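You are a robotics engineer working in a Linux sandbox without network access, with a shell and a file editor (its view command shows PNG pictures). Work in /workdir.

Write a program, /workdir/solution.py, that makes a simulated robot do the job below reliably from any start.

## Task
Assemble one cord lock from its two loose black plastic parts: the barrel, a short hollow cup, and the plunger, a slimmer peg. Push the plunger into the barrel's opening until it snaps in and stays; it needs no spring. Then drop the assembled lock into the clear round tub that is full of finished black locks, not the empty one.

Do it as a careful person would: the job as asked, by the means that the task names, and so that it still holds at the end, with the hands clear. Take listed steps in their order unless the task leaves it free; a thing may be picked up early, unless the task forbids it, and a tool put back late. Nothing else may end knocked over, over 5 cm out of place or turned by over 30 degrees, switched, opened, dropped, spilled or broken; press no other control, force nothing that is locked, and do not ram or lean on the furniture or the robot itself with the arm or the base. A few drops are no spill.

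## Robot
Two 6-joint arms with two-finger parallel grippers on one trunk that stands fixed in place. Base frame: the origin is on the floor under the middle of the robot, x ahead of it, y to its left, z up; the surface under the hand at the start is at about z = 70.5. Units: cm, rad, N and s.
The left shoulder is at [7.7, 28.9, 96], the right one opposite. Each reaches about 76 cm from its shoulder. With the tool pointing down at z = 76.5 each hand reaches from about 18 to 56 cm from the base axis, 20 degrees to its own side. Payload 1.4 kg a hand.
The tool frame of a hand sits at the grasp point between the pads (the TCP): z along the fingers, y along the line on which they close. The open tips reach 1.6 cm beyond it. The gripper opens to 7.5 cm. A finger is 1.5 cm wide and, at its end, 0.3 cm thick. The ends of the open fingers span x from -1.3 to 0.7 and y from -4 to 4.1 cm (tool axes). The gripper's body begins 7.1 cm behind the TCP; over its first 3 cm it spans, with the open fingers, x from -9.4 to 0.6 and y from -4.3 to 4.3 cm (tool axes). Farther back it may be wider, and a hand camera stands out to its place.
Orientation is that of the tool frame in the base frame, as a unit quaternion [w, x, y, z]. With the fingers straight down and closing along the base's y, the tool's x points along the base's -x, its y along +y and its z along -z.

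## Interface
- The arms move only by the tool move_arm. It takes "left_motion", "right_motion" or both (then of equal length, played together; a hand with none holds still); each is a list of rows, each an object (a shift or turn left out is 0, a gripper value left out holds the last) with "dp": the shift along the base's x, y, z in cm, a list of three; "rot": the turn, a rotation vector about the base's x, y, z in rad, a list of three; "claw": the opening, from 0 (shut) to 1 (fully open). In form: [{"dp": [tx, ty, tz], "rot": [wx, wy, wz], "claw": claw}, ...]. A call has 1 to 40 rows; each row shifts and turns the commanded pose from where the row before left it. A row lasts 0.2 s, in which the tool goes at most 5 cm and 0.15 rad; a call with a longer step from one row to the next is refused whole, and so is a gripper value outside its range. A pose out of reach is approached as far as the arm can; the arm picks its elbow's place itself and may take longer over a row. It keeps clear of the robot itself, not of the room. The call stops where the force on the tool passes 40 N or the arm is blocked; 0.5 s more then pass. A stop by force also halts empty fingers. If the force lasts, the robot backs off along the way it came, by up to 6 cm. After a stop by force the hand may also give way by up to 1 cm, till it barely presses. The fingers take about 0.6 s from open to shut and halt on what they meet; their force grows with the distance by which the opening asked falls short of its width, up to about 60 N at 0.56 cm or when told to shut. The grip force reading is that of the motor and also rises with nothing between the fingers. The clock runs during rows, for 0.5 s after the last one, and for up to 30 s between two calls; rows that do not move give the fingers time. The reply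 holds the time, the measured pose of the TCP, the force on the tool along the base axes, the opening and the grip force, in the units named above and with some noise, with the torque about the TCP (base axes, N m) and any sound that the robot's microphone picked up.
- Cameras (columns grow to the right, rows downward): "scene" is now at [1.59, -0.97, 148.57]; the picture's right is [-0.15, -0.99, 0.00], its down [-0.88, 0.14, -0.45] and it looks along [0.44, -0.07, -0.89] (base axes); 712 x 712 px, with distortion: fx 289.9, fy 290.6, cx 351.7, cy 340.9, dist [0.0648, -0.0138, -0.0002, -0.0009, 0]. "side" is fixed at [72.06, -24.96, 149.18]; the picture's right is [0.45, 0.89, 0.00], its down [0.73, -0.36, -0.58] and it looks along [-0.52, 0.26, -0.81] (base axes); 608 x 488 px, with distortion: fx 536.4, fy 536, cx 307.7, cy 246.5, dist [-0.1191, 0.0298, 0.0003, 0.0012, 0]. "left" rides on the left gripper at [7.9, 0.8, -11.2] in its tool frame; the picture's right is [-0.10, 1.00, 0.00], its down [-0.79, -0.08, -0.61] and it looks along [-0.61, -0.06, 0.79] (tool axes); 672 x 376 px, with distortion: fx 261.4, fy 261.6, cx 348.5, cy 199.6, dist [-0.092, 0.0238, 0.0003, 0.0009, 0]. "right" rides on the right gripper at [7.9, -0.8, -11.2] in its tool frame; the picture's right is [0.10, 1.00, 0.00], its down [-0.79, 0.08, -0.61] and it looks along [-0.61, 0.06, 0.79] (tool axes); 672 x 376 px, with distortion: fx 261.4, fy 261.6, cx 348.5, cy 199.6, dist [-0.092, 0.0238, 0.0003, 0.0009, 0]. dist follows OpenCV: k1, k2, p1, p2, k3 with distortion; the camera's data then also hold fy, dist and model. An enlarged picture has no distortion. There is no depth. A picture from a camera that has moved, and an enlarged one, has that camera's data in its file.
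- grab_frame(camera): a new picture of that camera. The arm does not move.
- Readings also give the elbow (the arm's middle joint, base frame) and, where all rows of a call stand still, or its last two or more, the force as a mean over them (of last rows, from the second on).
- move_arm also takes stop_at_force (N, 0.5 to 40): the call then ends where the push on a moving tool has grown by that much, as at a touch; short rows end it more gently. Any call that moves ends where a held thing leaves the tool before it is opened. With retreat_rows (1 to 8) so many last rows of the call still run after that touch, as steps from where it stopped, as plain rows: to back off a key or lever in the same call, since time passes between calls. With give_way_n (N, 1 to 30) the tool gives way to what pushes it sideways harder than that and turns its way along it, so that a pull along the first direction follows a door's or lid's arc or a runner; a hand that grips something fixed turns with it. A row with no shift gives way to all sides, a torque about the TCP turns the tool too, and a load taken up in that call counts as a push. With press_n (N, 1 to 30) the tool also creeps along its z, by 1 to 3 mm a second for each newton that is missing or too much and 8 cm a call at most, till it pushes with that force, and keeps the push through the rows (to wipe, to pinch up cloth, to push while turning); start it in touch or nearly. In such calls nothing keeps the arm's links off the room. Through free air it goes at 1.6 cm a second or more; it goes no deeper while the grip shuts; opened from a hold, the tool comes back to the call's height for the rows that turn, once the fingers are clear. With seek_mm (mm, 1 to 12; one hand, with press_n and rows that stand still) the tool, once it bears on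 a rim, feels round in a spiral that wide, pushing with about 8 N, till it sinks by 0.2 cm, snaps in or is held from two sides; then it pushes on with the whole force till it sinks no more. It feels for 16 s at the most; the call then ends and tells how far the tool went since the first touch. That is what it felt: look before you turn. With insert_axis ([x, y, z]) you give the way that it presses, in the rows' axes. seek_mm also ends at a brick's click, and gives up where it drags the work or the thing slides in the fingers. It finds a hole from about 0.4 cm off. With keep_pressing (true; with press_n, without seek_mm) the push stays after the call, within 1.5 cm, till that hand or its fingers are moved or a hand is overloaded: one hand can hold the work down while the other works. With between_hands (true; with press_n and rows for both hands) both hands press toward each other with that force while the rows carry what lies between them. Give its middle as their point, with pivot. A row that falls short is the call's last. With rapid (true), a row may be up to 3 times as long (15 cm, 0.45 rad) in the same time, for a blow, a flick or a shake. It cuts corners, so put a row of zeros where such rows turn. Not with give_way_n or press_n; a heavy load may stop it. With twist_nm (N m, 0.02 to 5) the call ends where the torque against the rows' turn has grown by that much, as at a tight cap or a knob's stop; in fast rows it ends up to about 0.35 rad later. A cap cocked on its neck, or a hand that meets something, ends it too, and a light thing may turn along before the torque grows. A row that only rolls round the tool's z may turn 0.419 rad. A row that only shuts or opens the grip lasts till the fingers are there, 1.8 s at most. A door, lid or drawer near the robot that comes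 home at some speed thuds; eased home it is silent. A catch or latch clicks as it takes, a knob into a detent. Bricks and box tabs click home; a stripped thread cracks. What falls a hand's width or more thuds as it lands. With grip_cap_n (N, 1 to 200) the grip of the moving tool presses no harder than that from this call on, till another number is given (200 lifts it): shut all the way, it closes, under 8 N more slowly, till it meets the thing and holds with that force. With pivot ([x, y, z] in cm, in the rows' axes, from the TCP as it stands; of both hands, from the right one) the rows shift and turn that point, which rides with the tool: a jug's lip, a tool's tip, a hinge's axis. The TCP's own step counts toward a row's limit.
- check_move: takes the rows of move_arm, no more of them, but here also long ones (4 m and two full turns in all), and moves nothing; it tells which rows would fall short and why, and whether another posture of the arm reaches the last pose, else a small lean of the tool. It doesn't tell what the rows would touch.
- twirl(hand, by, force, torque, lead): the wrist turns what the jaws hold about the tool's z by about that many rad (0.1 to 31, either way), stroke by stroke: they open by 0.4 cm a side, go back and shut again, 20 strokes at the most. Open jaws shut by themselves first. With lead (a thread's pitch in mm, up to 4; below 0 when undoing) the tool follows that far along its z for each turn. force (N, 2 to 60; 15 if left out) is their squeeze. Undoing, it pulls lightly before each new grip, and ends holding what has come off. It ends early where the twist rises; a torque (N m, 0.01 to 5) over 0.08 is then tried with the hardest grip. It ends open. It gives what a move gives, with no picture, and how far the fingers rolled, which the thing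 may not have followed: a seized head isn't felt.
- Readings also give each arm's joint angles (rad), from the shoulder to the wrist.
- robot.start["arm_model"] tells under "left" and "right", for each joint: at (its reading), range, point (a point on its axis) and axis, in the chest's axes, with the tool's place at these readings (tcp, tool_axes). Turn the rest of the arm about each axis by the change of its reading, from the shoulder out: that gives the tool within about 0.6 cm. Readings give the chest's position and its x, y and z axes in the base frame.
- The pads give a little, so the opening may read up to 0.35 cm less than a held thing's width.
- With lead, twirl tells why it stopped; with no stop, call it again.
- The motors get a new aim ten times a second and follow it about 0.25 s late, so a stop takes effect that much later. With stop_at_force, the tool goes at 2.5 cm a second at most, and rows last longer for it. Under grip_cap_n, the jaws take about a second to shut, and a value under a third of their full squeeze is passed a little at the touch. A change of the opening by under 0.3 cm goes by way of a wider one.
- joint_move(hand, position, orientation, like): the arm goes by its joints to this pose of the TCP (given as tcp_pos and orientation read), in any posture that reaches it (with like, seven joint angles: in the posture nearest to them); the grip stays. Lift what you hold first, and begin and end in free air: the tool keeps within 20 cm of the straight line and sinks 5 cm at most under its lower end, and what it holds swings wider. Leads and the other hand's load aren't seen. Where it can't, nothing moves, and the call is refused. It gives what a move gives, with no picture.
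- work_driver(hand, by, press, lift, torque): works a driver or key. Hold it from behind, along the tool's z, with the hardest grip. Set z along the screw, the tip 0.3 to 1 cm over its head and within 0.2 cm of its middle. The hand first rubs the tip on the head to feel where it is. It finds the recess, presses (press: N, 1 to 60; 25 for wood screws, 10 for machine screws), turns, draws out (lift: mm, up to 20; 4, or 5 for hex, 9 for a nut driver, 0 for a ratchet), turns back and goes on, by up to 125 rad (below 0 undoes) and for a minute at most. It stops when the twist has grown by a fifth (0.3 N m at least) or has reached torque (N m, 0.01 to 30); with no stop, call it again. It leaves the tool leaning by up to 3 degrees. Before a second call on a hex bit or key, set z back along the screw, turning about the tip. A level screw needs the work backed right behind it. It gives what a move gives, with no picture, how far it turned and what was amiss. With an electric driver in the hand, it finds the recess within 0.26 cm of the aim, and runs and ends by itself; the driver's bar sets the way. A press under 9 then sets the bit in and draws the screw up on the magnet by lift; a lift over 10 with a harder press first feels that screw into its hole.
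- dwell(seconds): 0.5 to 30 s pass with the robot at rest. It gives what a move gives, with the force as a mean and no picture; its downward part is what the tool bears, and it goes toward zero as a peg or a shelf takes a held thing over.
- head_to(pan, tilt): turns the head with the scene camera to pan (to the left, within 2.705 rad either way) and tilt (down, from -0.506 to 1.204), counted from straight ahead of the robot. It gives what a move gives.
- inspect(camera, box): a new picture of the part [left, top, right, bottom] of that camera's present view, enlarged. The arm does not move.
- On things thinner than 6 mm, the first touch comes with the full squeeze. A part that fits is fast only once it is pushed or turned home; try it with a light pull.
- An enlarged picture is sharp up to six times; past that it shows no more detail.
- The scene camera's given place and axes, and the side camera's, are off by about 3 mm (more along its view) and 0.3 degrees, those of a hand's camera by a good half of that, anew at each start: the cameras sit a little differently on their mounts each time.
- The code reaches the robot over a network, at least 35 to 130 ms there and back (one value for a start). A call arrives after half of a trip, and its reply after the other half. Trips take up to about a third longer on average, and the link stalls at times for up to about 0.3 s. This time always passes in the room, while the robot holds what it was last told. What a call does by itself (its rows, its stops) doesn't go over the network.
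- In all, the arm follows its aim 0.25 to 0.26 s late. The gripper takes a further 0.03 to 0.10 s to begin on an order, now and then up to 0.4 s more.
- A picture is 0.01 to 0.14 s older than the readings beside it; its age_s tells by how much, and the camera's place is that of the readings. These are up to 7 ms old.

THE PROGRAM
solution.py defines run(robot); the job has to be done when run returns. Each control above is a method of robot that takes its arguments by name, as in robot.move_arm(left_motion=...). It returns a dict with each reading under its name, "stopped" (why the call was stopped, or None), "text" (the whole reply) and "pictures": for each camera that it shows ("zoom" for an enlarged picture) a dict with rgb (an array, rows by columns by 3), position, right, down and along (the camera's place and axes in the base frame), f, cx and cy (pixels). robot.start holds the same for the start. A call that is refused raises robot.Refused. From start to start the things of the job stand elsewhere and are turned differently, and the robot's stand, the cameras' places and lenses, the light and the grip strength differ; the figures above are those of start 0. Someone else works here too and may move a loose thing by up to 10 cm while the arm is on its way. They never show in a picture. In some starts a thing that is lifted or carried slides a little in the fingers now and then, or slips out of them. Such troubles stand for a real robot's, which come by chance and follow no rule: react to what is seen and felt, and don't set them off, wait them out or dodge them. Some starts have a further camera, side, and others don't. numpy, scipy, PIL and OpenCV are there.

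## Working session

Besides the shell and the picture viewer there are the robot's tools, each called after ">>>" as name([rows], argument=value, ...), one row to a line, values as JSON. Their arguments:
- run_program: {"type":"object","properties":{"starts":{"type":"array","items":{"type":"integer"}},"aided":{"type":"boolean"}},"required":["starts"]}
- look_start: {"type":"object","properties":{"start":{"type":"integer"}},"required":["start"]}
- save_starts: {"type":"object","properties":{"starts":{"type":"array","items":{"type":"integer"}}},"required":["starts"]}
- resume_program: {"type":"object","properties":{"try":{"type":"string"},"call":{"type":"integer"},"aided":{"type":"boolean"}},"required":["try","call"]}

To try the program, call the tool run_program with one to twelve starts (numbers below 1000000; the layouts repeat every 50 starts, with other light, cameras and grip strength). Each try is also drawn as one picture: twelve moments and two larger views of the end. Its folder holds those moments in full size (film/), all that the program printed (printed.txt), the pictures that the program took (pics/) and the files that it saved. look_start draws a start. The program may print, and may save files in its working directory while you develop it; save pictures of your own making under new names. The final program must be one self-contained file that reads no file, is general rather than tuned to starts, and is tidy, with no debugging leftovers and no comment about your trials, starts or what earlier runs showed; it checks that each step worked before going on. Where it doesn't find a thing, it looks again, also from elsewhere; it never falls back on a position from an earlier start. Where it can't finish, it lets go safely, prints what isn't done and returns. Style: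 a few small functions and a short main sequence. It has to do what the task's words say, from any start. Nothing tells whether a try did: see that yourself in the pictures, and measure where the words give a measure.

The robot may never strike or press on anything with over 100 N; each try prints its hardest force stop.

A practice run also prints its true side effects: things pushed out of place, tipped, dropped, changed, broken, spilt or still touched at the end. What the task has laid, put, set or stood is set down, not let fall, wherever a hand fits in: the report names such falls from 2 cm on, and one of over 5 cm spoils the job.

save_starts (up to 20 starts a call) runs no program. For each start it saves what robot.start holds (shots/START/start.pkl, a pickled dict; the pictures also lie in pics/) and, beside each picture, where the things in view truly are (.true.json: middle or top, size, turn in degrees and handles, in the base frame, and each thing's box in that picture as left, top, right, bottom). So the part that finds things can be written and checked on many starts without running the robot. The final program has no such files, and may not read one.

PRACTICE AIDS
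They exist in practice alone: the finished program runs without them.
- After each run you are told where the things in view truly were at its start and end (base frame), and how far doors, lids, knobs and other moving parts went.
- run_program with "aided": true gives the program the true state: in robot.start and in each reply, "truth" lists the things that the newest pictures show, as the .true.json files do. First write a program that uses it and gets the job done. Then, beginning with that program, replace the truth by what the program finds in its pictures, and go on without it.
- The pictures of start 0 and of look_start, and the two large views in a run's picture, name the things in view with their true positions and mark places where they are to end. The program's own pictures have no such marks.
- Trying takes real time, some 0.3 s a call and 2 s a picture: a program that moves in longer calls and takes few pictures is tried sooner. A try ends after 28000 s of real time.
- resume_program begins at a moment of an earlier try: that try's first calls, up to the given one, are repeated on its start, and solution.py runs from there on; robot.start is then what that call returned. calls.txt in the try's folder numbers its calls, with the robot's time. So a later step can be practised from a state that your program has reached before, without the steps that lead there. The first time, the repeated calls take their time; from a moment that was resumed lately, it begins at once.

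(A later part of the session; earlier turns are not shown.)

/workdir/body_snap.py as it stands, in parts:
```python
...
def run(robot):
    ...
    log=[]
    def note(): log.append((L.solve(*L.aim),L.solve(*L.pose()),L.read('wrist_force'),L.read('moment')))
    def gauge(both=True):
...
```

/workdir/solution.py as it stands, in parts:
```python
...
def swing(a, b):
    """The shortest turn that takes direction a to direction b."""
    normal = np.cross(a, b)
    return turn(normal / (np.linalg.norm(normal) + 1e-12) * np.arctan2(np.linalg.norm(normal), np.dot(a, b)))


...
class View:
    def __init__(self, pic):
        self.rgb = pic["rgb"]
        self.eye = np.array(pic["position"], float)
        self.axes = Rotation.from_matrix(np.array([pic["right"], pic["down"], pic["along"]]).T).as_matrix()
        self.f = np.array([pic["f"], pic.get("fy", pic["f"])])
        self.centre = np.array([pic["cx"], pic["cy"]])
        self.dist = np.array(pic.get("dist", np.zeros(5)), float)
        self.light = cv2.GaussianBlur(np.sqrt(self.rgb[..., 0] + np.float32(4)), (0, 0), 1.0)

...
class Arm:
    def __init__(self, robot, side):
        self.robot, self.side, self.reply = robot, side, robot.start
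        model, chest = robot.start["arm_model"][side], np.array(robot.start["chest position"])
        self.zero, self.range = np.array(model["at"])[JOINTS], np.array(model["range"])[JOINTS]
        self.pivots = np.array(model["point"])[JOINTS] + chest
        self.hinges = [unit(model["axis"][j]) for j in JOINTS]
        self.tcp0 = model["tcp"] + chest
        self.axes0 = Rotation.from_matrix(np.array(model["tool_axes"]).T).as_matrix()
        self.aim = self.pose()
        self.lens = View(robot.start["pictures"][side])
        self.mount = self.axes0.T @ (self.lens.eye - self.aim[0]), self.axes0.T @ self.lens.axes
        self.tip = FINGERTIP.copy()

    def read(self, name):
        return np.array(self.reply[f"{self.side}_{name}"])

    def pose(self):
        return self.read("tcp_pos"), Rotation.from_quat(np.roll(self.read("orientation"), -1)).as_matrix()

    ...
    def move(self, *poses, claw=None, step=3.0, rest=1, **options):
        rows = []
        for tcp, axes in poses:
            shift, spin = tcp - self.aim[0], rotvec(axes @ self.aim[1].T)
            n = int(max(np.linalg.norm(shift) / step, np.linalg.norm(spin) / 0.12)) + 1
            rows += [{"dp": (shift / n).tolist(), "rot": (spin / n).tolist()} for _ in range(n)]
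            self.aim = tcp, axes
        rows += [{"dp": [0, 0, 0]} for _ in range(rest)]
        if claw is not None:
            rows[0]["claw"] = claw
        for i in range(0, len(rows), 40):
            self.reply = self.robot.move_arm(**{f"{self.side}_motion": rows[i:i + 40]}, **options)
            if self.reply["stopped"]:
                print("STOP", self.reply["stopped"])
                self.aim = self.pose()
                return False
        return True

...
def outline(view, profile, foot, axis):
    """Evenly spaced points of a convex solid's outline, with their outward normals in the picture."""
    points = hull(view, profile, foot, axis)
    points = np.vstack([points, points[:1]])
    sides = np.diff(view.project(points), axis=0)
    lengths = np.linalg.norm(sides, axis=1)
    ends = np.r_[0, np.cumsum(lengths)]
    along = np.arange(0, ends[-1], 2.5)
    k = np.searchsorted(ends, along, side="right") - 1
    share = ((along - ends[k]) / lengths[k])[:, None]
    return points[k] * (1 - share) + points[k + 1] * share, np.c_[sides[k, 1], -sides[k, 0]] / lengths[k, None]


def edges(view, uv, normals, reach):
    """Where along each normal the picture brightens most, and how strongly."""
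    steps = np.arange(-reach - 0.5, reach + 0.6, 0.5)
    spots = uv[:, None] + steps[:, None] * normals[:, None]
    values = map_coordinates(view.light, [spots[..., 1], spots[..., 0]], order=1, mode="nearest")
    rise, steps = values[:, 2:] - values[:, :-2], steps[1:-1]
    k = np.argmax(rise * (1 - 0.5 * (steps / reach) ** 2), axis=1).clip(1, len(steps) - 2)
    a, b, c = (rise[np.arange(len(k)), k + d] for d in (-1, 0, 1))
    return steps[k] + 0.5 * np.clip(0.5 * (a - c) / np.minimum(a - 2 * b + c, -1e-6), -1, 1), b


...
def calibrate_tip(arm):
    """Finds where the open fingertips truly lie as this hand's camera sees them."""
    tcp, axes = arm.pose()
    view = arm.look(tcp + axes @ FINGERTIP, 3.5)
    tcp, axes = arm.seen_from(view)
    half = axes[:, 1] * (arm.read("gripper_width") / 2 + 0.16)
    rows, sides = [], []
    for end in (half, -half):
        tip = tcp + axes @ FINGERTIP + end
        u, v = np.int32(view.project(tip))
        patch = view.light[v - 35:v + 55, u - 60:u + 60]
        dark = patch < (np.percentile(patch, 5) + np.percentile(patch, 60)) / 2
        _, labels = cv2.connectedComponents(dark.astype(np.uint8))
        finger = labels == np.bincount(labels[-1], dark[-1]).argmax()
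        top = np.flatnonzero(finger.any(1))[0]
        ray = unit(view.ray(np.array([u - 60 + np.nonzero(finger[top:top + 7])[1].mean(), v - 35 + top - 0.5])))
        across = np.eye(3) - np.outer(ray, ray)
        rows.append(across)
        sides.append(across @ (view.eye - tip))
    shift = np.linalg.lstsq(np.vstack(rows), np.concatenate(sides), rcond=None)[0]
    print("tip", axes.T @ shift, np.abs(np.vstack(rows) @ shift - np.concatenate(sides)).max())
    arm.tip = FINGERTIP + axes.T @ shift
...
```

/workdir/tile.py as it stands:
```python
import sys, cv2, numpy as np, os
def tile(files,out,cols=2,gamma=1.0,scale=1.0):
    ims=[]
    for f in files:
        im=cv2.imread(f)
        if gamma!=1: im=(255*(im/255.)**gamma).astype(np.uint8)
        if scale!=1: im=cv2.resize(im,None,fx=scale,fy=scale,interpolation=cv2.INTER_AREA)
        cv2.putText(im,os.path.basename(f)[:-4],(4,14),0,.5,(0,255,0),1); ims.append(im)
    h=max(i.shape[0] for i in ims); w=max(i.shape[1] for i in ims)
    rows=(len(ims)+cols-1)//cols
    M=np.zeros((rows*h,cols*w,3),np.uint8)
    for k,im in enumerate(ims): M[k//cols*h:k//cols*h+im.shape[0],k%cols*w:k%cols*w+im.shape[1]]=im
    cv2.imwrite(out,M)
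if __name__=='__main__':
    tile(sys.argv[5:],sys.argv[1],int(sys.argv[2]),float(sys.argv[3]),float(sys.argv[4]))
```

```bash
cd /workdir && cat > main.py <<'E'
"""Assembles one cord lock and puts it into the tub of finished locks.

The head camera finds the things. The left hand's camera then measures each part by fitting its outline, and steers
the grip, the way into the bore and the check of the snap. Lengths are in cm, angles in rad, forces in N.
"""
from collections import namedtuple

import cv2
import numpy as np
from scipy.ndimage import map_coordinates
from scipy.spatial.transform import Rotation

UP = np.array([0.0, 0.0, 1.0])
TABLE = 70.5
TUB_RADIUS, TUB_RIM, TUB_FILL = 6.8, TABLE + 6.6, TABLE + 5.0
CELL = 0.15  # grid of the table's chart

JOINTS = [0, 1, 3, 4, 5, 6]  # the joints that move
STIFFNESS = np.array([8000, 8000, 8000, 1050, 1000, 1000])  # N cm / rad
FINGERTIP = np.array([0.55, 0.0, 1.6])  # the fingers' corner on the camera's side, in tool axes
TILTS = (0.7, 0.75, 0.8, 0.85, 0.9)  # outward tilts of the tool: its camera then sees the parts from the side

# Both parts are bodies of revolution, made of convex solids given as (radius, height) pairs.
Shape = namedtuple("Shape", "name solids bore")
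LENGTH = 1.5  # of either part
SEAT = 0.69  # how deep the plunger sits once it has snapped in
GRIP_HEIGHT = 0.95  # of the fingers' corner above the plunger's tip
LEAN = 0.35  # of the plunger while its edge is hooked into the bore
BALL = [(.527, 0), (.719, .193), (.831, .467), (.907, .74), (.856, .994), (.674, 1.328), (.507, LENGTH)]
SHAFT, HEAD = [(.37, 0), (.4, .04), (.4, 1.3)], [(.525, 1.24), (.546, 1.37), (.495, LENGTH)]
BARREL = Shape("barrel", [BALL], [(.459, LENGTH)])
PLUNGER = Shape("plunger", [SHAFT, HEAD], None)


class Setback(Exception):
    """A step did not work out."""


# ---------------------------------------------------------------- geometry

def unit(v):
    return np.asarray(v, float) / np.linalg.norm(v)


def turn(vector):
    return cv2.Rodrigues(np.asarray(vector, float))[0]


def rotvec(matrix):
    return Rotation.from_matrix(matrix).as_rotvec()


def swing(a, b):
    """The shortest turn that takes direction a to direction b."""
    normal = np.cross(a, b) + 1e-12
    return turn(unit(normal) * np.arctan2(np.linalg.norm(normal), np.dot(a, b)))


def heading(yaw):
    return np.array([np.cos(yaw), np.sin(yaw), 0.0])


def attitude(yaw, tilt):
    """Tool axes with the fingers tilted from straight down toward this heading, closing across it."""
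    return turn([0, 0, yaw]) @ turn([0, -tilt, 0]) @ np.diag([-1.0, 1.0, -1.0])


def apart(a, b):
    return np.hypot(*(a - b)[:2])


class Part(namedtuple("Part", "shape foot axis")):
    """A shape with the middle of its lower end and its direction."""

    def at(self, height):
        return self.foot + height * self.axis

    def placed(self, origin, axes):
        return Part(self.shape, origin + axes @ self.foot, axes @ self.axis)

    def relative(self, origin, axes):
        return Part(self.shape, axes.T @ (self.foot - origin), axes.T @ self.axis)

    def points(self, profile):
        angles = np.linspace(0, 2 * np.pi, 40, endpoint=False)
        rings = [np.c_[r * np.cos(angles), r * np.sin(angles), np.full(40, h)] for r, h in profile]
        return self.foot + np.vstack(rings) @ swing(UP, self.axis).T


# ---------------------------------------------------------------- pictures

class View:
    """A picture with its camera; `hidden` marks the pixels that are known to show something else."""

    def __init__(self, picture):
        self.rgb = picture["rgb"]
        self.eye = np.array(picture["position"], float)
        self.axes = Rotation.from_matrix(np.transpose([picture[k] for k in ("right", "down", "along")])).as_matrix()
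        self.f, self.centre = picture["f"], np.array([picture["cx"], picture["cy"]])
        self.dist = picture.get("dist", [0, 0])
        self.light = cv2.GaussianBlur(np.sqrt(self.rgb[..., 0] + np.float32(4)), (0, 0), 1.0)
        self.hidden = np.zeros(self.light.shape, np.uint8)

    def changed(self, **fields):
        other = View.__new__(View)
        other.__dict__.update(self.__dict__, **fields)
        return other

    def project(self, points):
        v = (points - self.eye) @ self.axes
        xy = v[..., :2] / v[..., 2:]
        r2 = (xy ** 2).sum(-1, keepdims=True)
        return xy * (1 + self.dist[0] * r2 + self.dist[1] * r2 ** 2) * self.f + self.centre

    def ray(self, uv):
        """The direction through a pixel of an enlarged picture, with depth 1."""
        return self.axes @ np.append((uv - self.centre) / self.f, 1.0)

    def depth(self, point):
        return (point - self.eye) @ self.axes[:, 2]

    def hull(self, points):
        return points[cv2.convexHull(self.project(points).astype(np.float32), returnPoints=False)[:, 0]]

    def mask(self, solids):
        mask = np.zeros(self.light.shape, np.uint8)
        for points in solids:
            cv2.fillConvexPoly(mask, np.int32(self.project(self.hull(points)) * 16), 1, shift=4)
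        return mask

    def silhouette(self, part):
        return self.mask([part.points(profile) for profile in part.shape.solids])

    def without(self, part):
        return self.changed(hidden=self.hidden | cv2.dilate(self.silhouette(part), np.ones((7, 7))))


def enlarge(robot, camera, lens, point, zoom):
    size = np.array(lens.rgb.shape[1::-1])
    half = size / zoom / 2
    uv = np.clip(lens.project(point), half, size - half)
    return View(robot.inspect(camera=camera, box=np.r_[uv - half, uv + half].clip(0).tolist())["pictures"]["zoom"])


def peaks(score, least, spacing):
    """The places (row, column) where the score is highest, in falling order."""
    score = score.copy()
    while score.max() > least:
        row, column = np.unravel_index(score.argmax(), score.shape)
        yield row, column
        cv2.circle(score, (column, row), int(spacing), least - 1, -1)


# ---------------------------------------------------------------- measuring a part by its outline

def outline(view, points):
    """Evenly spaced points of a convex solid's outline, with their outward normals in the picture."""
    points = view.hull(points)
    points = np.vstack([points, points[:1]])
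    sides = np.diff(view.project(points), axis=0)
    lengths = np.linalg.norm(sides, axis=1)
    ends = np.r_[0, np.cumsum(lengths)]
    along = np.arange(0, ends[-1], 2.5)
    k = np.searchsorted(ends, along, side="right") - 1
    share = ((along - ends[k]) / lengths[k])[:, None]
    return points[k] * (1 - share) + points[k + 1] * share, np.c_[sides[k, 1], -sides[k, 0]] / lengths[k, None]


def edges(view, uv, normals, reach):
    """Where along each normal the picture brightens most, and how strongly."""
    steps = np.arange(-reach - 0.5, reach + 0.6, 0.5)
    spots = uv[:, None] + steps[:, None] * normals[:, None]
    values = map_coordinates(view.light, [spots[..., 1], spots[..., 0]], order=1, mode="nearest")
    rise, steps = values[:, 2:] - values[:, :-2], steps[1:-1]
    k = np.argmax(rise * (1 - 0.5 * (steps / reach) ** 2), axis=1).clip(1, len(steps) - 2)
    a, b, c = (rise[np.arange(len(k)), k + d] for d in (-1, 0, 1))
    return steps[k] + 0.5 * np.clip(0.5 * (a - c) / np.minimum(a - 2 * b + c, -1e-6), -1, 1), b


def misfit(view, part, reach, with_bore):
    """For the visible points of the outline: how they shift with the part, how far off the edges lie, which count."""
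    inside = cv2.erode(view.silhouette(part), np.ones((5, 5)))
    contours = [(solid, 0.3, view.hidden | inside) for solid in part.shape.solids]
    if with_bore and part.shape.bore and part.axis @ unit(view.eye - part.foot) > 0.15:
        contours.append((part.shape.bore, 0.08, view.hidden))
    results = []
    for profile, least, hidden in contours:
        points, normals = outline(view, part.points(profile))
        uv = view.project(points)
        seen = map_coordinates(hidden, uv.T[::-1], order=0, cval=1) == 0
        points, normals, uv = points[seen], normals[seen], uv[seen]
        miss, strength = edges(view, uv, normals, reach)
        nudges = [*np.eye(3)] + [np.cross(d, points - part.foot) for d in np.eye(3)]
        slopes = [((view.project(points + 0.01 * d) - uv) * normals).sum(1) * 100 for d in nudges]
        results.append((np.transpose(slopes), miss, strength > least))
    return [np.concatenate(column) for column in zip(*results)]


def fit(view, guess, sway=0.1):
    """Fits a part's outline to the picture's edges: (share of the outline that was found, part)."""
    part, prior = guess, np.diag([2.0] * 3 + [4 / sway] * 3)
    for scale in (1, 1, .7, .5, .35, .25, .2, .15, .15):
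        reach = max(2.0, 0.2 * scale * view.f / view.depth(part.foot))
        slopes, miss, clear = misfit(view, part, reach, with_bore=scale < 1)
        pull = prior @ np.r_[guess.foot - part.foot, np.cross(part.axis, guess.axis)]
        change = np.zeros(6)
        for _ in range(5):
            weight = clear / (1 + ((miss - slopes @ change) / (0.4 + 3 * scale ** 2)) ** 2)
            change = np.linalg.solve(slopes.T * weight @ slopes + prior ** 2, slopes.T * weight @ miss + prior @ pull)
        part = Part(part.shape, part.foot + change[:3].clip(-1, 1), turn(change[3:]) @ part.axis)
    return np.sum(clear & (np.abs(miss) < 1.6)) / max(len(miss), 40), part


def matches(view, guess, slack):
    """Slides a part's silhouette over the picture, by up to slack: the parts at the places that are darkest for it."""
    depth, uv = view.depth(guess.foot), view.project(guess.foot)
    shrink = min(1.0, 24 * depth / view.f)
    light = np.log(np.where(view.hidden, np.median(view.light), view.light))
    light = cv2.resize(light, None, fx=shrink, fy=shrink, interpolation=cv2.INTER_AREA)
    stamp = view.changed(f=view.f * shrink, centre=(view.centre - uv) * shrink + 70, light=np.zeros((141, 141)))
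    inside = stamp.silhouette(guess)
    ring = cv2.dilate(inside, np.ones((7, 7))) - inside
    score = cv2.filter2D(light, -1, np.float32(ring / ring.sum() - inside / inside.sum()))
    rows, columns = np.indices(score.shape)
    pixels = stamp.f / depth
    score[np.hypot(columns - uv[0] * shrink, rows - uv[1] * shrink) > slack * pixels] = 0
    for row, column in peaks(score, max(0.06, 0.5 * score.max()), pixels):
        yield guess._replace(foot=view.eye + depth * view.ray((np.array([column, row]) + 0.5) / shrink - 0.5))


def measure(view, guesses, slack, sway=0.1):
    """The part that fits the picture best, from one or more guesses of how it stands; None if none fits."""
    fits = [fit(view, start, sway) for guess in guesses for start in matches(view, guess, slack)]
    share, part = max(fits, key=lambda result: result[0], default=(0, None))
    note(view, share, part, fits)  #dbg
    return part if share > 0.7 else None


# ---------------------------------------------------------------- the look from the head

def chart(view, height):
    """The picture spread out on a level plane: (places, colours)."""
    x, y = np.meshgrid(np.arange(18, 84, CELL), np.arange(-42, 44, CELL), indexing="ij")
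    places = np.dstack([x, y, np.full_like(x, height)])
    uv = view.project(places).astype(np.float32)
    return places, cv2.remap(view.rgb.astype(np.float32), uv, None, cv2.INTER_LINEAR, borderMode=cv2.BORDER_REPLICATE)


def ring_mean(image, inner, outer, sector=None):
    n = int(outer / CELL) + 1
    x, y = np.mgrid[-n:n + 1, -n:n + 1] * CELL
    kernel = (np.hypot(x, y) >= inner) & (np.hypot(x, y) <= outer)
    if sector is not None:
        kernel &= np.arctan2(y, x) // (np.pi / 4) % 8 == sector
    return cv2.filter2D(image, -1, np.float32(kernel / kernel.sum()))


def find_tubs(view):
    """The middles of the clear tubs' rims: (all of them, those with black contents)."""
    places, colours = chart(view, TUB_RIM)
    pale = np.uint8(np.clip(150 * colours[..., 2] / (colours[..., 0] + 8), 0, 255))
    ridge = np.clip((np.float32(pale) - cv2.medianBlur(pale, 13)) / 9, -1, 1)
    rims = list(peaks(ring_mean(ridge, TUB_RADIUS - 0.15, TUB_RADIUS + 0.15), 0.42, 10 / CELL))
    dark = ring_mean(colours[..., 0], 0, 3) < 0.45 * np.median(colours[..., 0])
    return [places[at] for at in rims], [places[at] for at in rims if dark[at]]


def find_spots(view, tubs):
    """The small black things on the table, the plainest first: (those as wide as a barrel, the slimmer ones)."""
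    places, colours = chart(view, TABLE + LENGTH / 2)
    red, green, blue = cv2.split(colours)
    yellow = cv2.blur((green - blue) / (red + 8), (5, 5))
    wood = cv2.morphologyEx(np.uint8(yellow > 0.7 * np.median(yellow)), cv2.MORPH_OPEN, np.ones((9, 9)))
    contour = max(cv2.findContours(wood, cv2.RETR_EXTERNAL, cv2.CHAIN_APPROX_SIMPLE)[0], key=cv2.contourArea)
    table = cv2.fillConvexPoly(np.zeros_like(wood), cv2.convexHull(contour), 1)
    light = np.log(np.maximum(red, 0.2 * np.median(red)))
    core, flank = ring_mean(light, 0, 0.4), ring_mean(light, 0.55, 0.85)
    around = np.sort([ring_mean(light, 1.4, 2.0, sector) for sector in range(8)], axis=0)[1]
    wide, slim = [], []
    for at in peaks((around - (2 * core + flank) / 3) * table, 0.3, 1.5 / CELL):
        if all(apart(places[at], tub) > TUB_RADIUS + 1 for tub in tubs) and core[at] < np.median(light) - 0.8:
            (wide if flank[at] - core[at] < 0.3 * (around[at] - core[at]) else slim).append(places[at])
            print("spot", places[at], "core %.2f flank %.2f around %.2f" % tuple(np.array([core[at], flank[at], around[at]]) - np.median(light)))  #dbg
    return wide, slim


def overview(robot):
    lens = View(robot.grab_frame(camera="scene")["pictures"]["scene"])
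    return enlarge(robot, "scene", lens, np.array([48.0, 2.0, TABLE]), 800 / lens.f)


# ---------------------------------------------------------------- the arm

class Arm:
    """One arm: its readings, its model, its camera and what it holds (a Part in tool axes)."""

    def __init__(self, robot, side):
        self.robot, self.side, self.reply = robot, side, robot.start
        model, chest = robot.start["arm_model"][side], np.array(robot.start["chest position"])
        self.zero, self.range = np.array(model["at"])[JOINTS], np.array(model["range"])[JOINTS]
        self.pivots = np.array(model["point"])[JOINTS] + chest
        self.hinges = [unit(model["axis"][j]) for j in JOINTS]
        self.rest = model["tcp"] + chest, Rotation.from_matrix(np.transpose(model["tool_axes"])).as_matrix()
        self.aim = tcp, axes = self.pose()
        self.lens = View(robot.start["pictures"][side])
        self.mount = axes.T @ (self.lens.eye - tcp), axes.T @ self.lens.axes
        self.tip, self.skew, self.lag, self.held = FINGERTIP, np.eye(3), 0.4 * UP, None

    def read(self, name):
        return np.array(self.reply[f"{self.side}_{name}"])

    def pose(self):
        return self.read("tcp_pos"), Rotation.from_quat(np.roll(self.read("orientation"), -1)).as_matrix()

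    def bearing(self, point):
        return np.arctan2(*(point - self.pivots[0])[1::-1])

    def forward(self, angles):
        """The tool's place, axes and Jacobian at these joint angles."""
        rot, shift, pivots, hinges = np.eye(3), np.zeros(3), [], []
        for pivot, hinge, angle in zip(self.pivots, self.hinges, angles - self.zero):
            pivots.append(rot @ pivot + shift)
            hinges.append(rot @ hinge)
            rot = rot @ turn(hinge * angle)
            shift = pivots[-1] - rot @ pivot
        tcp = rot @ self.rest[0] + shift
        return tcp, rot @ self.rest[1], np.vstack([np.cross(hinges, tcp - pivots).T, np.transpose(hinges)])

    def solve(self, tcp, axes, margin=0.0):
        """The joint angles for a pose, or None if it is out of reach."""
        angles = self.zero
        for _ in range(40):
            at, rot, jacobian = self.forward(angles)
            error = np.r_[tcp - at, 20 * rotvec(axes @ rot.T)]
            if np.linalg.norm(error) < 1e-3:
                return angles
            jacobian[3:] *= 20
            step = np.linalg.solve(jacobian.T @ jacobian + 0.05 * np.eye(6), jacobian.T @ error)
            angles = angles + step * min(1, 0.4 / np.abs(step).max())
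            angles = np.clip(angles, self.range[:, 0] + margin, self.range[:, 1] - margin)
        return None

    def move(self, *poses, claw=None, step=3.0, wait=1):
        """Sends the tool along straight lines through the poses (place, axes)."""
        rows = []
        for tcp, axes in poses:
            shift, spin = tcp - self.aim[0], rotvec(axes @ self.aim[1].T)
            count = int(max(np.linalg.norm(shift) / step, np.linalg.norm(spin) / min(0.12, 0.2 * step))) + 1
            rows += [{"dp": (shift / count).tolist(), "rot": (spin / count).tolist()} for _ in range(count)]
            self.aim = tcp, axes
        rows += [{"dp": [0, 0, 0]} for _ in range(wait)]
        if claw is not None:
            rows[0]["claw"] = claw
        for first in range(0, len(rows), 40):
            self.reply = self.robot.move_arm(**{f"{self.side}_motion": rows[first:first + 40]})
            if self.reply["stopped"]:
                self.aim = self.pose()
                raise Setback(f"the arm stopped: {self.reply['stopped']}")

    def rise(self, height, **options):
        tcp, axes = self.aim
        self.move((np.r_[tcp[:2], self.pose()[0][2] + height], axes), **options)

    def lower(self, tcp, axes):
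        """Comes down on a pose from above, so that the joints' friction leaves the same lag as the time before."""
        self.move((tcp - self.lag + 2.5 * UP, axes), (tcp - self.lag + 2.2 * UP, axes), step=1.5, wait=0)
        self.move((tcp - self.lag, axes), step=0.7)
        self.lag = self.lag + 0.8 * (self.pose()[0] - tcp)

    def look(self, point, zoom):
        """An enlarged picture round a point, with the tool's pose and with the fingers marked as hidden."""
        tcp, axes = self.pose()
        lens = self.lens.changed(eye=tcp + axes @ self.mount[0], axes=axes @ self.mount[1])
        view = enlarge(self.robot, self.side, lens, point, zoom)
        axes = view.axes @ self.mount[1].T
        view.tool = view.eye - axes @ self.mount[0], axes
        gap = self.read("gripper_width") / 2
        finger = np.array([[x, gap + y, z] for x, y, z in [
            (.05, -.1, .12), (.05, .45, .12), (-1.3, -.1, .12), (-1.3, .45, .12),
            (.1, -.1, -6), (.1, 2.2, -6), (-6, -.1, -6), (-6, 2.2, -6)]])
        view.hidden = view.mask([view.tool[0] + (self.tip + finger * [1, side, 1]) @ axes.T for side in (1, -1)])
        return view


def find_fingertips(arm):
    """Measures where the open fingers' corners lie as the hand's camera sees them."""
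    tcp, axes = arm.pose()
    view = arm.look(tcp + axes @ FINGERTIP, 3.5)
    tcp, axes = view.tool
    rows, sides = [], []
    for side in (1, -1):
        corner = tcp + axes @ (FINGERTIP + [0, side * (arm.read("gripper_width") / 2 + 0.16), 0])
        left, top = np.int32(view.project(corner)) - [60, 35]
        patch = view.light[top:top + 90, left:left + 120]
        dark = patch < (np.percentile(patch, 5) + np.percentile(patch, 60)) / 2
        labels = cv2.connectedComponents(dark.astype(np.uint8))[1]
        finger = labels == np.bincount(labels[-1], dark[-1]).argmax()
        end = np.flatnonzero(finger.any(1))[0]
        ray = unit(view.ray(np.array([left + np.nonzero(finger[end:end + 7])[1].mean(), top + end - 0.5])))
        rows.append(np.eye(3) - np.outer(ray, ray))
        sides.append(rows[-1] @ (view.eye - corner))
    shift = np.linalg.lstsq(np.vstack(rows), np.concatenate(sides), rcond=None)[0]
    print("tip", axes.T @ shift, np.abs(np.vstack(rows) @ shift - np.concatenate(sides)).max())  #dbg
    if np.linalg.norm(shift) < 0.5:
        arm.tip = FINGERTIP + axes.T @ shift


def leaned(axes, side=1):
    """Tool axes rolled so that an upright thing in the fingers leans toward the side given by the tool's y."""
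    return turn(LEAN * side * unit(np.cross(UP, axes[:, 1]))) @ axes


def stance(arm, spot, tilt, tubs):
    """Tool axes of this tilt in which the hand can work at a spot and keeps clear of the tubs, or None."""
    for swerve in (0, .3, -.3, .6, -.6, .9, -.9):
        yaw = arm.bearing(spot) + swerve
        axes, ahead = attitude(yaw, tilt) @ arm.skew, heading(yaw)
        poses = [(spot + shift - axes @ arm.tip, axes) for shift in (2 * ahead, -ahead, 8 * UP)]
        poses.append((spot + UP - leaned(axes) @ arm.tip, leaned(axes)))
        clear = all(apart(tub, spot - back * ahead) > TUB_RADIUS + 3.5 for tub in tubs for back in (8, 12, 16))
        if clear and all(arm.solve(*pose, margin=0.12) is not None for pose in poses):
            return axes
    return None


def least_tilt(arm, spots, tubs):
    for tilt in TILTS:
        if all(stance(arm, spot, tilt, tubs) is not None for spot in spots):
            return tilt
    raise Setback("a part is out of reach")


def travel(arm, tcp, axes, tubs, **options):
    """Goes to a pose along a level way that passes over the tubs in between."""
    here = arm.aim[0]
    way = [point - back * pose[:, 2] for point, pose in ((here, arm.aim[1]), (tcp, axes)) for back in (0, 16)]
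    way += [a + share * (b - a) for a, b in zip(way[:2], way[2:]) for share in (.25, .5, .75)]
    near = any(apart(point, tub) < TUB_RADIUS + 5 for point in way for tub in tubs)
    height = max(here[2], tcp[2], TUB_RIM + 5.5 if near else 0)
    arm.move((np.r_[here[:2], height], arm.aim[1]), (np.r_[tcp[:2], height], axes), (tcp, axes), **options)


def park(arm):
    """Takes the hand out of the head camera's view of the table."""
    side = np.sign(arm.pivots[0, 1])
    tcp, axes = arm.aim
    above = np.r_[tcp[:2], max(tcp[2], TUB_RIM + 7)], axes
    arm.move(above, (np.array([22, 50 * side, TABLE + 28]), attitude(0.9 * side, 0.1)), step=4)


# ---------------------------------------------------------------- the steps

def take_plunger(arm, spot, barrel_spot, tubs):
    """Grips the standing plunger by its head and lifts it."""
    tilt = least_tilt(arm, [spot], tubs)
    axes = stance(arm, spot, tilt, tubs)
    travel(arm, spot + 2 * UP - axes @ (arm.tip + [0, 0, 4]), axes, tubs, claw=1.0)
    find_fingertips(arm)
    guess = Part(PLUNGER, spot - LENGTH / 2 * UP, UP)
    plunger = measure(arm.look(spot, 3), [guess], slack=3)
    if plunger is None:
        raise Setback("the plunger does not stand where it was seen")
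    arm.skew = axes.T @ swing(UP, plunger.axis) @ attitude(0, 0) @ attitude(0, 0).T @ axes
    tilt = least_tilt(arm, [spot, barrel_spot], tubs)
    axes = stance(arm, spot, tilt, tubs)
    arm.move(claw=0.33)
    for clearance in (1.3,) + (0,) * 7:
        arm.lower(plunger.at(GRIP_HEIGHT + clearance) - axes @ arm.tip, axes)
        view = arm.look(plunger.at(0.9), 5.5)
        plunger = measure(view, [plunger], slack=1.2)
        if plunger is None:
            raise Setback("the plunger has gone from under the fingers")
        error = view.tool[0] + view.tool[1] @ arm.tip - plunger.at(GRIP_HEIGHT)
        print("grip error", error, "lag", arm.lag, "tilt", tilt)  #dbg
        if np.hypot(*error[:2]) < 0.16 and abs(error[2]) < 0.11:
            break
    else:
        raise Setback("the fingers do not come to rest at the plunger's head")
    arm.move(claw=0, wait=6)
    arm.held = plunger.relative(*view.tool)
    arm.rise(3.5, step=1)
    check_grip(arm)
    return tilt


def check_grip(arm, view=None):
    """Measures anew how the part sits in the fingers."""
    if arm.read("gripper_width") < 0.4:
        arm.held = None
        raise Setback("the fingers are empty")
    view = view or arm.look(arm.held.placed(*arm.pose()).at(0.7), 5.5)
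    part = measure(view, [arm.held.placed(*view.tool)], slack=0.8)
    if part is None:
        raise Setback("the part has turned in the fingers")
    arm.held = part.relative(*view.tool)
    print("held", arm.held.foot, arm.held.axis, "width", arm.read("gripper_width"))  #dbg


def carrying(arm, point, axes):
    """The tool's pose that puts the held part's foot at a point."""
    return point - axes @ arm.held.foot, axes


def sight_barrel(arm, barrel, slack, axes=(), zoom=4.5):
    """Measures the barrel past the held plunger: (barrel or None, plunger, view)."""
    view = arm.look(barrel.at(LENGTH), zoom)
    plunger = arm.held.placed(*view.tool)
    guesses = [barrel] + [Part(BARREL, barrel.at(0.75) - 0.75 * axis, axis) for axis in axes]
    return measure(view.without(plunger), guesses, slack, sway=0.3 if axes else 0.1), plunger, view


def depth_in(barrel, plunger):
    """How deep the plunger's tip lies in the barrel, and how far beside its axis."""
    offset = plunger.foot - barrel.at(LENGTH)
    result = -offset @ barrel.axis, np.linalg.norm(np.cross(offset, barrel.axis))
    print("depth %.3f beside %.3f" % result, "angle %.1f" % np.degrees(np.arccos(barrel.axis @ plunger.axis)))  #dbg
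    return result


def enter(arm, barrel, upright):
    """Hooks the leaning plunger's edge into the bore and draws it sideways, which centres the loose barrel on it."""
    axes, side, up = leaned(upright), unit(upright[:, 1] * [1, 1, 0]), barrel.axis
    for clearance in (1.0,) + (0,) * 7:
        arm.lower(*carrying(arm, barrel.at(LENGTH + 0.5 + clearance) - 0.38 * side, axes))
        barrel, plunger, view = sight_barrel(arm, barrel, slack=1.2)
        if barrel is None:
            raise Setback("the barrel has gone from under the plunger")
        check_grip(arm, view.without(barrel))
        error = arm.held.placed(*view.tool).foot - (barrel.at(LENGTH + 0.5) - 0.38 * side)
        across = error @ np.cross(side, UP)
        print("entry error across %.3f side %.3f up %.3f" % (across, error @ side, error[2]), "lag", arm.lag)  #dbg
        if abs(across) < 0.09 and abs(error @ side) < 0.15 and abs(error[2]) < 0.15:
            break
    else:
        raise Setback("the plunger does not come to rest over the bore")
    start = arm.aim[0] + axes @ arm.held.foot - error
    end = start - 0.9 * up + 0.9 * side
    arm.move(carrying(arm, start - 0.45 * up, axes), carrying(arm, end, axes), step=0.25)
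    hooked, plunger, _ = sight_barrel(arm, barrel, slack=1.2, axes=[unit(up + LEAN * side)])
    if hooked is None or not is_inside(hooked, plunger, 0.1):
        return None
    arm.move(carrying(arm, end - 0.15 * up - 0.2 * side, upright), step=0.25)
    barrel, plunger, _ = sight_barrel(arm, barrel._replace(foot=barrel.foot + 0.4 * side), slack=1.2)
    return barrel if barrel is not None and is_inside(barrel, plunger, 0.25) else None


def is_inside(barrel, plunger, least):
    depth, beside = depth_in(barrel, plunger)
    return depth > least and beside < 0.3


def press(arm, force, up):
    """Pushes the held part straight down and eases off again: each joint's aim is set ahead by what it will give."""
    pose = arm.aim
    angles = arm.solve(*pose)
    if angles is None:
        raise Setback("the barrel is out of reach")
    load = -np.r_[up, np.cross(pose[1] @ arm.held.foot, up)]
    give = arm.forward(angles)[2].T @ load / STIFFNESS
    arm.move(*[arm.forward(angles + share * force * give)[:2] for share in (.25, .5, .75, 1)], step=0.4, wait=2)
    print("pressed", arm.read("wrist_force"), arm.reply["text"].split("\n")[0][:200], [k for k in arm.reply if k not in arm.robot.start])  #dbg
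    arm.move(*[arm.forward(angles + share * force * give)[:2] for share in (.5, 0)], step=0.8)


def assemble(arm, spot, tilt, tubs):
    """Puts the held plunger into the barrel at this spot, snaps it in and lifts the lock."""
    axes = stance(arm, spot, tilt, tubs)
    if axes is None:
        raise Setback("the barrel is out of reach with this grip")
    travel(arm, *carrying(arm, spot + 3.5 * UP, axes), tubs)
    check_grip(arm)
    barrel = sight_barrel(arm, Part(BARREL, spot - LENGTH / 2 * UP, UP), slack=3, zoom=3)[0]
    for _ in range(4):
        if barrel is None:
            raise Setback("the barrel does not stand where it was seen")
        upright = swing(axes @ arm.held.axis, barrel.axis) @ axes
        entered = enter(arm, barrel, upright)
        for force in (10, 16, 24) if entered else ():
            press(arm, force, barrel.axis)
            entered, plunger, _ = sight_barrel(arm, entered, slack=1.2)
            if entered is None or depth_in(entered, plunger)[0] > SEAT - 0.05:
                break
        arm.rise(3, step=1)
        lifted, plunger, _ = sight_barrel(arm, Part(BARREL, arm.held.at(SEAT - LENGTH), arm.held.axis).placed(*arm.pose()), slack=0.5)
        if lifted is not None and is_inside(lifted, plunger, SEAT - 0.07):
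            return
        check_grip(arm)
        barrel = sight_barrel(arm, barrel, slack=2, zoom=3)[0]
    raise Setback("the plunger does not snap in")


def deliver(arm, tub, tubs):
    """Carries the lock over the tub, lowers it onto the finished locks and lets go."""
    bottom = arm.held.at(SEAT - LENGTH)
    spot = np.r_[tub[:2], TUB_FILL + 2]
    axes = stance(arm, spot, least_tilt(arm, [spot], []), [])
    travel(arm, tub + 2.5 * UP - axes @ bottom, axes, tubs)
    full = find_tubs(overview(arm.robot))
    print("tubs again", full)  #dbg
    arm.move((np.r_[tub[:2], TUB_FILL] - axes @ bottom, axes), step=1)
    shot(arm, bottom)  #dbg
    arm.move(claw=0.4, wait=4)
    shot(arm, bottom)  #dbg
    arm.held = None
    arm.rise(6, step=2)


def run(robot):
    arm, idle = Arm(robot, "left"), Arm(robot, "right")
    park(idle)
    park(arm)
    robot.head_to(pan=0, tilt=1.05)
    view = overview(robot)
    tubs, full = find_tubs(view)
    wide, slim = find_spots(view, tubs)
    print(tubs, full, wide, slim)  #dbg
    try:
        tilt = take_plunger(arm, slim[0], wide[0], tubs)
        assemble(arm, wide[0], tilt, tubs)
        deliver(arm, full[0], tubs)
        print("DONE")
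    except Setback as why:
        print("SETBACK", why)
    park(arm)
    overview(robot)  #dbg
E
cat > dbg2.py <<'E'


np.set_printoptions(precision=2,suppress=True,linewidth=200)
_n=[0]
def draw(tag,view,*parts):
    im=(255*(view.rgb[...,::-1]/255.)**.6).astype(np.uint8).copy()
    e=view.hidden-cv2.erode(view.hidden,np.ones((3,3))); im[e>0]=im[e>0]//2+np.uint8([120,0,0])
    for part in parts:
        for pr in part.shape.solids+([part.shape.bore] if part.shape.bore else []):
            for x,y in np.round(view.project(outline(view,part.points(pr))[0][::2])).astype(int):
                if 0<=y<im.shape[0] and 0<=x<im.shape[1]: im[y,x]=(0,255,0)
    _n[0]+=1; cv2.imwrite('d%03d_%s.jpg'%(_n[0],tag),im,[1,88])
def note(view,share,part,fits):
    draw('m',view,*([part] if part else []))
    print(' m%d'%_n[0],'%.2f'%share,*((part.shape.name,part.foot,np.degrees(part.axis).round(1)) if part else ()),np.array(sorted([f[0] for f in fits])[::-1][1:4]))
def shot(arm,p):
    t,a=arm.pose(); draw('s',arm.look(t+a@p,2))
E
cat > mk.sh <<'E'
#!/bin/sh
if [ "$1" = final ]; then grep -v '#dbg' main.py > solution.py; else cat main.py dbg2.py $1 > solution.py; fi
python3 -m py_compile solution.py
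E
chmod +x mk.sh
sed -i 's/ @ attitude(0, 0) @ attitude(0, 0).T @ axes/ @ axes/' main.py; ./mk.sh
```

```text
(no output)
```

>>> run_program(starts=[4,1])

```text
start 4: the program crashed; ended at 14 s after 8 calls; force stops 0; side effects: none; picture: runs/015_start4/film.png
truly, at the start (base frame, cm): lock barrel middle [36.3, 8.5, 71.2], turned -168.0 degrees; tub of cord locks middle [31.3, -12.5, 73.8], turned -119.0 degrees; empty clear tub middle [56.2, -15.5, 73.8], turned -90.0 degrees; bag of springs middle [35.4, -40.2, 71.7]; lock plunger middle [54.5, 0.0, 71.2], turned -90.0 degrees; kitchen scale tare button middle [56.9, -39.0, 72.4], slid to -0.0 (shut 0.0, open 0.2); kitchen scale middle [65.5, -33.5, 71.4], turned -90.0 degrees
truly, at the end (base frame, cm): lock barrel middle [36.3, 8.5, 71.2], turned -168.0 degrees; tub of cord locks middle [31.3, -12.5, 73.8], turned -119.0 degrees; lock plunger middle [54.5, 0.0, 71.2], turned -90.0 degrees; lock spring coils middle [51.9, 6.2, 70.7], slid to 0.0 (shut 0.0, open 0.7); lock spring middle [52.0, 6.7, 70.7], turned -16.0 degrees; lock spring middle [52.7, 7.0, 70.7], turned -171.0 degrees; lock spring coils middle [52.6, 7.5, 70.7], slid to 0.0 (shut 0.0, open 0.7); empty clear tub middle [56.2, -15.5, 73.8], turned -90.0 degrees; bag of springs middle [35.4, -40.2, 71.7]; tally count key middle [40.6, -62.7, 72.6], slid to -0.0 (shut 0.0, open 0.2); tally counter middle [42.0, -63.5, 71.5], turned -90.0 degrees; kitchen scale middle [65.5, -33.5, 71.4], turned -90.0 degrees; kitchen scale tare button middle [56.9, -39.0, 72.4], slid to -0.0 (shut 0.0, open 0.2)
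truly, parts that move: kitchen scale tare button slides from 0 (shut) to 2 (open) mm: -0 at the start, -0 to -0 on the way, -0 at the end; tally count key slides from 0 (shut) to 2 (open) mm: -0 at the start, -0 to -0 on the way, -0 at the end; tally reset key slides from 0 (shut) to 2 (open) mm: -0 at the start, -0 to -0 on the way, -0 at the end; lock spring coils slides from 0 (shut) to 7 (open) mm: 0 at the start, 0 to 0 on the way, 0 at the end
spot [35.4   8.4  71.25] core -1.51 flank -1.41 around -0.05
spot [53.25 -0.   71.25] core -1.36 flank -0.43 around -0.01
spot [ 75.6  -33.3   71.25] core -1.53 flank -1.23 around -0.96
spot [22.35 -2.25 71.25] core -1.27 flank -1.10 around -0.87
[array([ 55.05, -15.45,  77.1 ]), array([ 30.45, -12.45,  77.1 ])] [array([ 30.45, -12.45,  77.1 ])] [array([35.4 ,  8.4 , 71.25])] [array([53.25, -0.  , 71.25]), array([ 75.6 , -33.3 ,  71.25]), array([22.35, -2.25, 71.25])]
tip [ 0.08  0.08 -0.1 ] 0.0012762379332691698
Traceback (most recent call last):
  File "solution.py", line 618, in run
    tilt = take_plunger(arm, slim[0], wide[0], tubs)
  File "solution.py", line 460, in take_plunger
    plunger = measure(arm.look(spot, 3), [guess], slack=3)
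  File "solution.py", line 233, in measure
    fits = [fit(view, start, sway) for guess in guesses for start in matches(view, guess, slack)]
                                                                     ~~~~~~~^^^^^^^^^^^^^^^^^^^^
  File "solution.py", line 227, in matches
    for row, column in peaks(score, max(0.06, 0.5 * score.max()), pixels):
                       ~~~~~^^^^^^^^^^^^^^^^^^^^^^^^^^^^^^^^^^^^^^^^^^^^^
  File "solution.py", line 151, in peaks
    cv2.circle(score, (column, row), int(spacing), least - 1, -1)
    ~~~~~~~~~~^^^^^^^^^^^^^^^^^^^^^^^^^^^^^^^^^^^^^^^^^^^^^^^^^^^
cv2.error: OpenCV(4.12.0) :-1: error: (-5:Bad argument) in function 'circle'
> Overload resolution failed:
>  - Scalar value for argument 'color' is not numeric
>  - Scalar value for argument 'color' is not numeric

start 1: the program crashed; ended at 15 s after 8 calls; force stops 0; side effects: none; picture: runs/015_start1/film.png
truly, at the start (base frame, cm): lock barrel middle [66.6, 3.7, 71.2], turned 132.0 degrees; tub of cord locks middle [41.3, -19.6, 73.8], turned -46.0 degrees; bag of springs middle [45.4, -45.2, 71.7]; empty clear tub middle [66.2, -20.5, 73.8], turned -90.0 degrees; lock plunger middle [64.5, -5.0, 71.2], turned -90.0 degrees
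truly, at the end (base frame, cm): lock barrel middle [66.6, 3.7, 71.2], turned 132.0 degrees; tub of cord locks middle [41.3, -19.6, 73.8], turned -46.0 degrees; lock spring coils middle [61.9, 1.2, 70.7], slid to 0.0 (shut 0.0, open 0.7); lock spring coils middle [60.4, 1.3, 70.7], slid to 0.0 (shut 0.0, open 0.7); lock plunger middle [64.5, -5.0, 71.2], turned -90.0 degrees; lock spring middle [60.1, 1.7, 70.7], turned 43.0 degrees; lock spring middle [62.1, 1.7, 70.7], turned -16.0 degrees; lock spring middle [61.1, 2.1, 70.7], turned -160.0 degrees; lock spring middle [62.7, 2.0, 70.7], turned -171.0 degrees; lock spring coils middle [60.9, 2.6, 70.7], slid to 0.0 (shut 0.0, open 0.7); lock spring coils middle [62.6, 2.5, 70.7], slid to 0.0 (shut 0.0, open 0.7); lock spring middle [60.9, 3.5, 70.7], turned -99.0 degrees; lock spring coils middle [62.6, 3.4, 70.7], slid to 0.0 (shut 0.0, open 0.7); lock spring coils middle [60.4, 3.6, 70.7], slid to 0.0 (shut 0.0, open 0.7); lock spring middle [63.1, 3.5, 70.7], turned -72.0 degrees; empty clear tub middle [66.2, -20.5, 73.8], turned -90.0 degrees
truly, parts that move: tally count key slides from 0 (shut) to 2 (open) mm: -0 at the start, -0 to -0 on the way, -0 at the end; tally reset key slides from 0 (shut) to 2 (open) mm: -0 at the start, -0 to -0 on the way, -0 at the end; kitchen scale tare button slides from 0 (shut) to 2 (open) mm: -0 at the start, -0 to -0 on the way, -0 at the end; lock spring coils slides from 0 (shut) to 7 (open) mm: 0 at the start, 0 to 0 on the way, 0 at the end
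spot [64.05 -5.1  71.25] core -1.46 flank -0.45 around 0.04
spot [66.15  3.6  71.25] core -1.60 flank -1.44 around -0.80
spot [32.55 -6.9  71.25] core -1.43 flank -1.12 around -0.71
spot [33.45 33.3  71.25] core -1.46 flank -0.90 around -0.82
[array([ 65.85, -20.7 ,  77.1 ]), array([ 41.1, -19.8,  77.1])] [array([ 41.1, -19.8,  77.1])] [array([66.15,  3.6 , 71.25])] [array([64.05, -5.1 , 71.25]), array([32.55, -6.9 , 71.25]), array([33.45, 33.3 , 71.25])]
tip [ 0.33 -0.19 -0.73] 0.033258463928230106
Traceback (most recent call last):
  File "solution.py", line 618, in run
    tilt = take_plunger(arm, slim[0], wide[0], tubs)
  File "solution.py", line 460, in take_plunger
    plunger = measure(arm.look(spot, 3), [guess], slack=3)
  File "solution.py", line 233, in measure
    fits = [fit(view, start, sway) for guess in guesses for start in matches(view, guess, slack)]
                                                                     ~~~~~~~^^^^^^^^^^^^^^^^^^^^
  File "solution.py", line 227, in matches
    for row, column in peaks(score, max(0.06, 0.5 * score.max()), pixels):
                       ~~~~~^^^^^^^^^^^^^^^^^^^^^^^^^^^^^^^^^^^^^^^^^^^^^
  File "solution.py", line 151, in peaks
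    cv2.circle(score, (column, row), int(spacing), least - 1, -1)
    ~~~~~~~~~~^^^^^^^^^^^^^^^^^^^^^^^^^^^^^^^^^^^^^^^^^^^^^^^^^^^
cv2.error: OpenCV(4.12.0) :-1: error: (-5:Bad argument) in function 'circle'
> Overload resolution failed:
>  - Scalar value for argument 'color' is not numeric
>  - Scalar value for argument 'color' is not numeric
```

```bash
cd /workdir && sed -i 's/cv2.circle(score, (column, row), int(spacing), least - 1, -1)/cv2.circle(score, (column, row), int(spacing), -1, -1)/' main.py && ./mk.sh && python3 tile.py v/a.png 2 0.7 1 runs/015_start*/pics/00[89]_zoom.png
```

```text
(no output)
```

View /workdir/v/a.png

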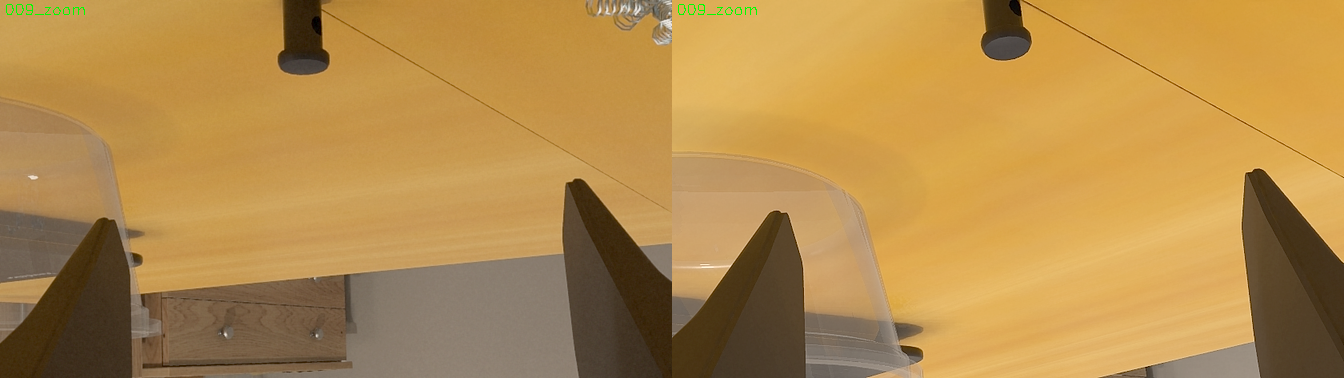

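```bash
cd /workdir && python3 - <<'E'
s=open('main.py').read()
a=s.index("def find_fingertips"); b=s.index("def leaned")
s=s[:a]+'''def fingertip_ray(view, corner):
    """The direction in which the camera sees the end of the finger that should lie at this corner."""
    left, top = np.int32(view.project(corner)) - [40, 30]
    patch = view.light[top:top + 70, left:left + 80]
    dark = patch < (np.percentile(patch, 3) + np.percentile(patch, 70)) / 2
    labels = cv2.connectedComponents(dark.astype(np.uint8))[1]
    finger = labels == np.bincount(labels[-1], dark[-1]).argmax()
    end = np.flatnonzero(finger.any(1))[0]
    return unit(view.ray(np.array([left + np.nonzero(finger[end:end + 7])[1].mean(), top + end - 0.5])))


def find_fingertips(arm):
    """Measures, over bare table, where the open fingers' corners lie as the hand's camera sees them."""
    for place in ([36, 38], [42, 44], [38, 30]):
        arm.move((np.r_[place, TABLE + 16], attitude(0, 0.2)), claw=1.0, step=4, wait=2)
        view = arm.look(arm.pose()[0] + arm.pose()[1] @ FINGERTIP, 3.5)
        tcp, axes = view.tool
        rows, sides = [], []
        for side in (1, -1):
            corner = tcp + axes @ (FINGERTIP + [0, side * (arm.read("gripper_width") / 2 + 0.16), 0])
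            ray = fingertip_ray(view, corner)
            rows.extend(np.eye(3) - np.outer(ray, ray))
            sides.extend(rows[-3:] @ (view.eye - corner))
        shift = np.linalg.lstsq(rows, sides, rcond=None)[0]
        print("tip", axes.T @ shift, np.abs(rows @ shift - sides).max())  #dbg
        if np.linalg.norm(shift) < 0.55 and np.abs(rows @ shift - sides).max() < 0.03:
            arm.tip = FINGERTIP + axes.T @ shift
            return


'''+s[b:]
s=s.replace("    find_fingertips(arm)\n    guess","    guess").replace("    try:\n        tilt = take","    find_fingertips(arm)\n    try:\n        tilt = take")
open('main.py','w').write(s)
E
./mk.sh
```

```text
(no output)
```

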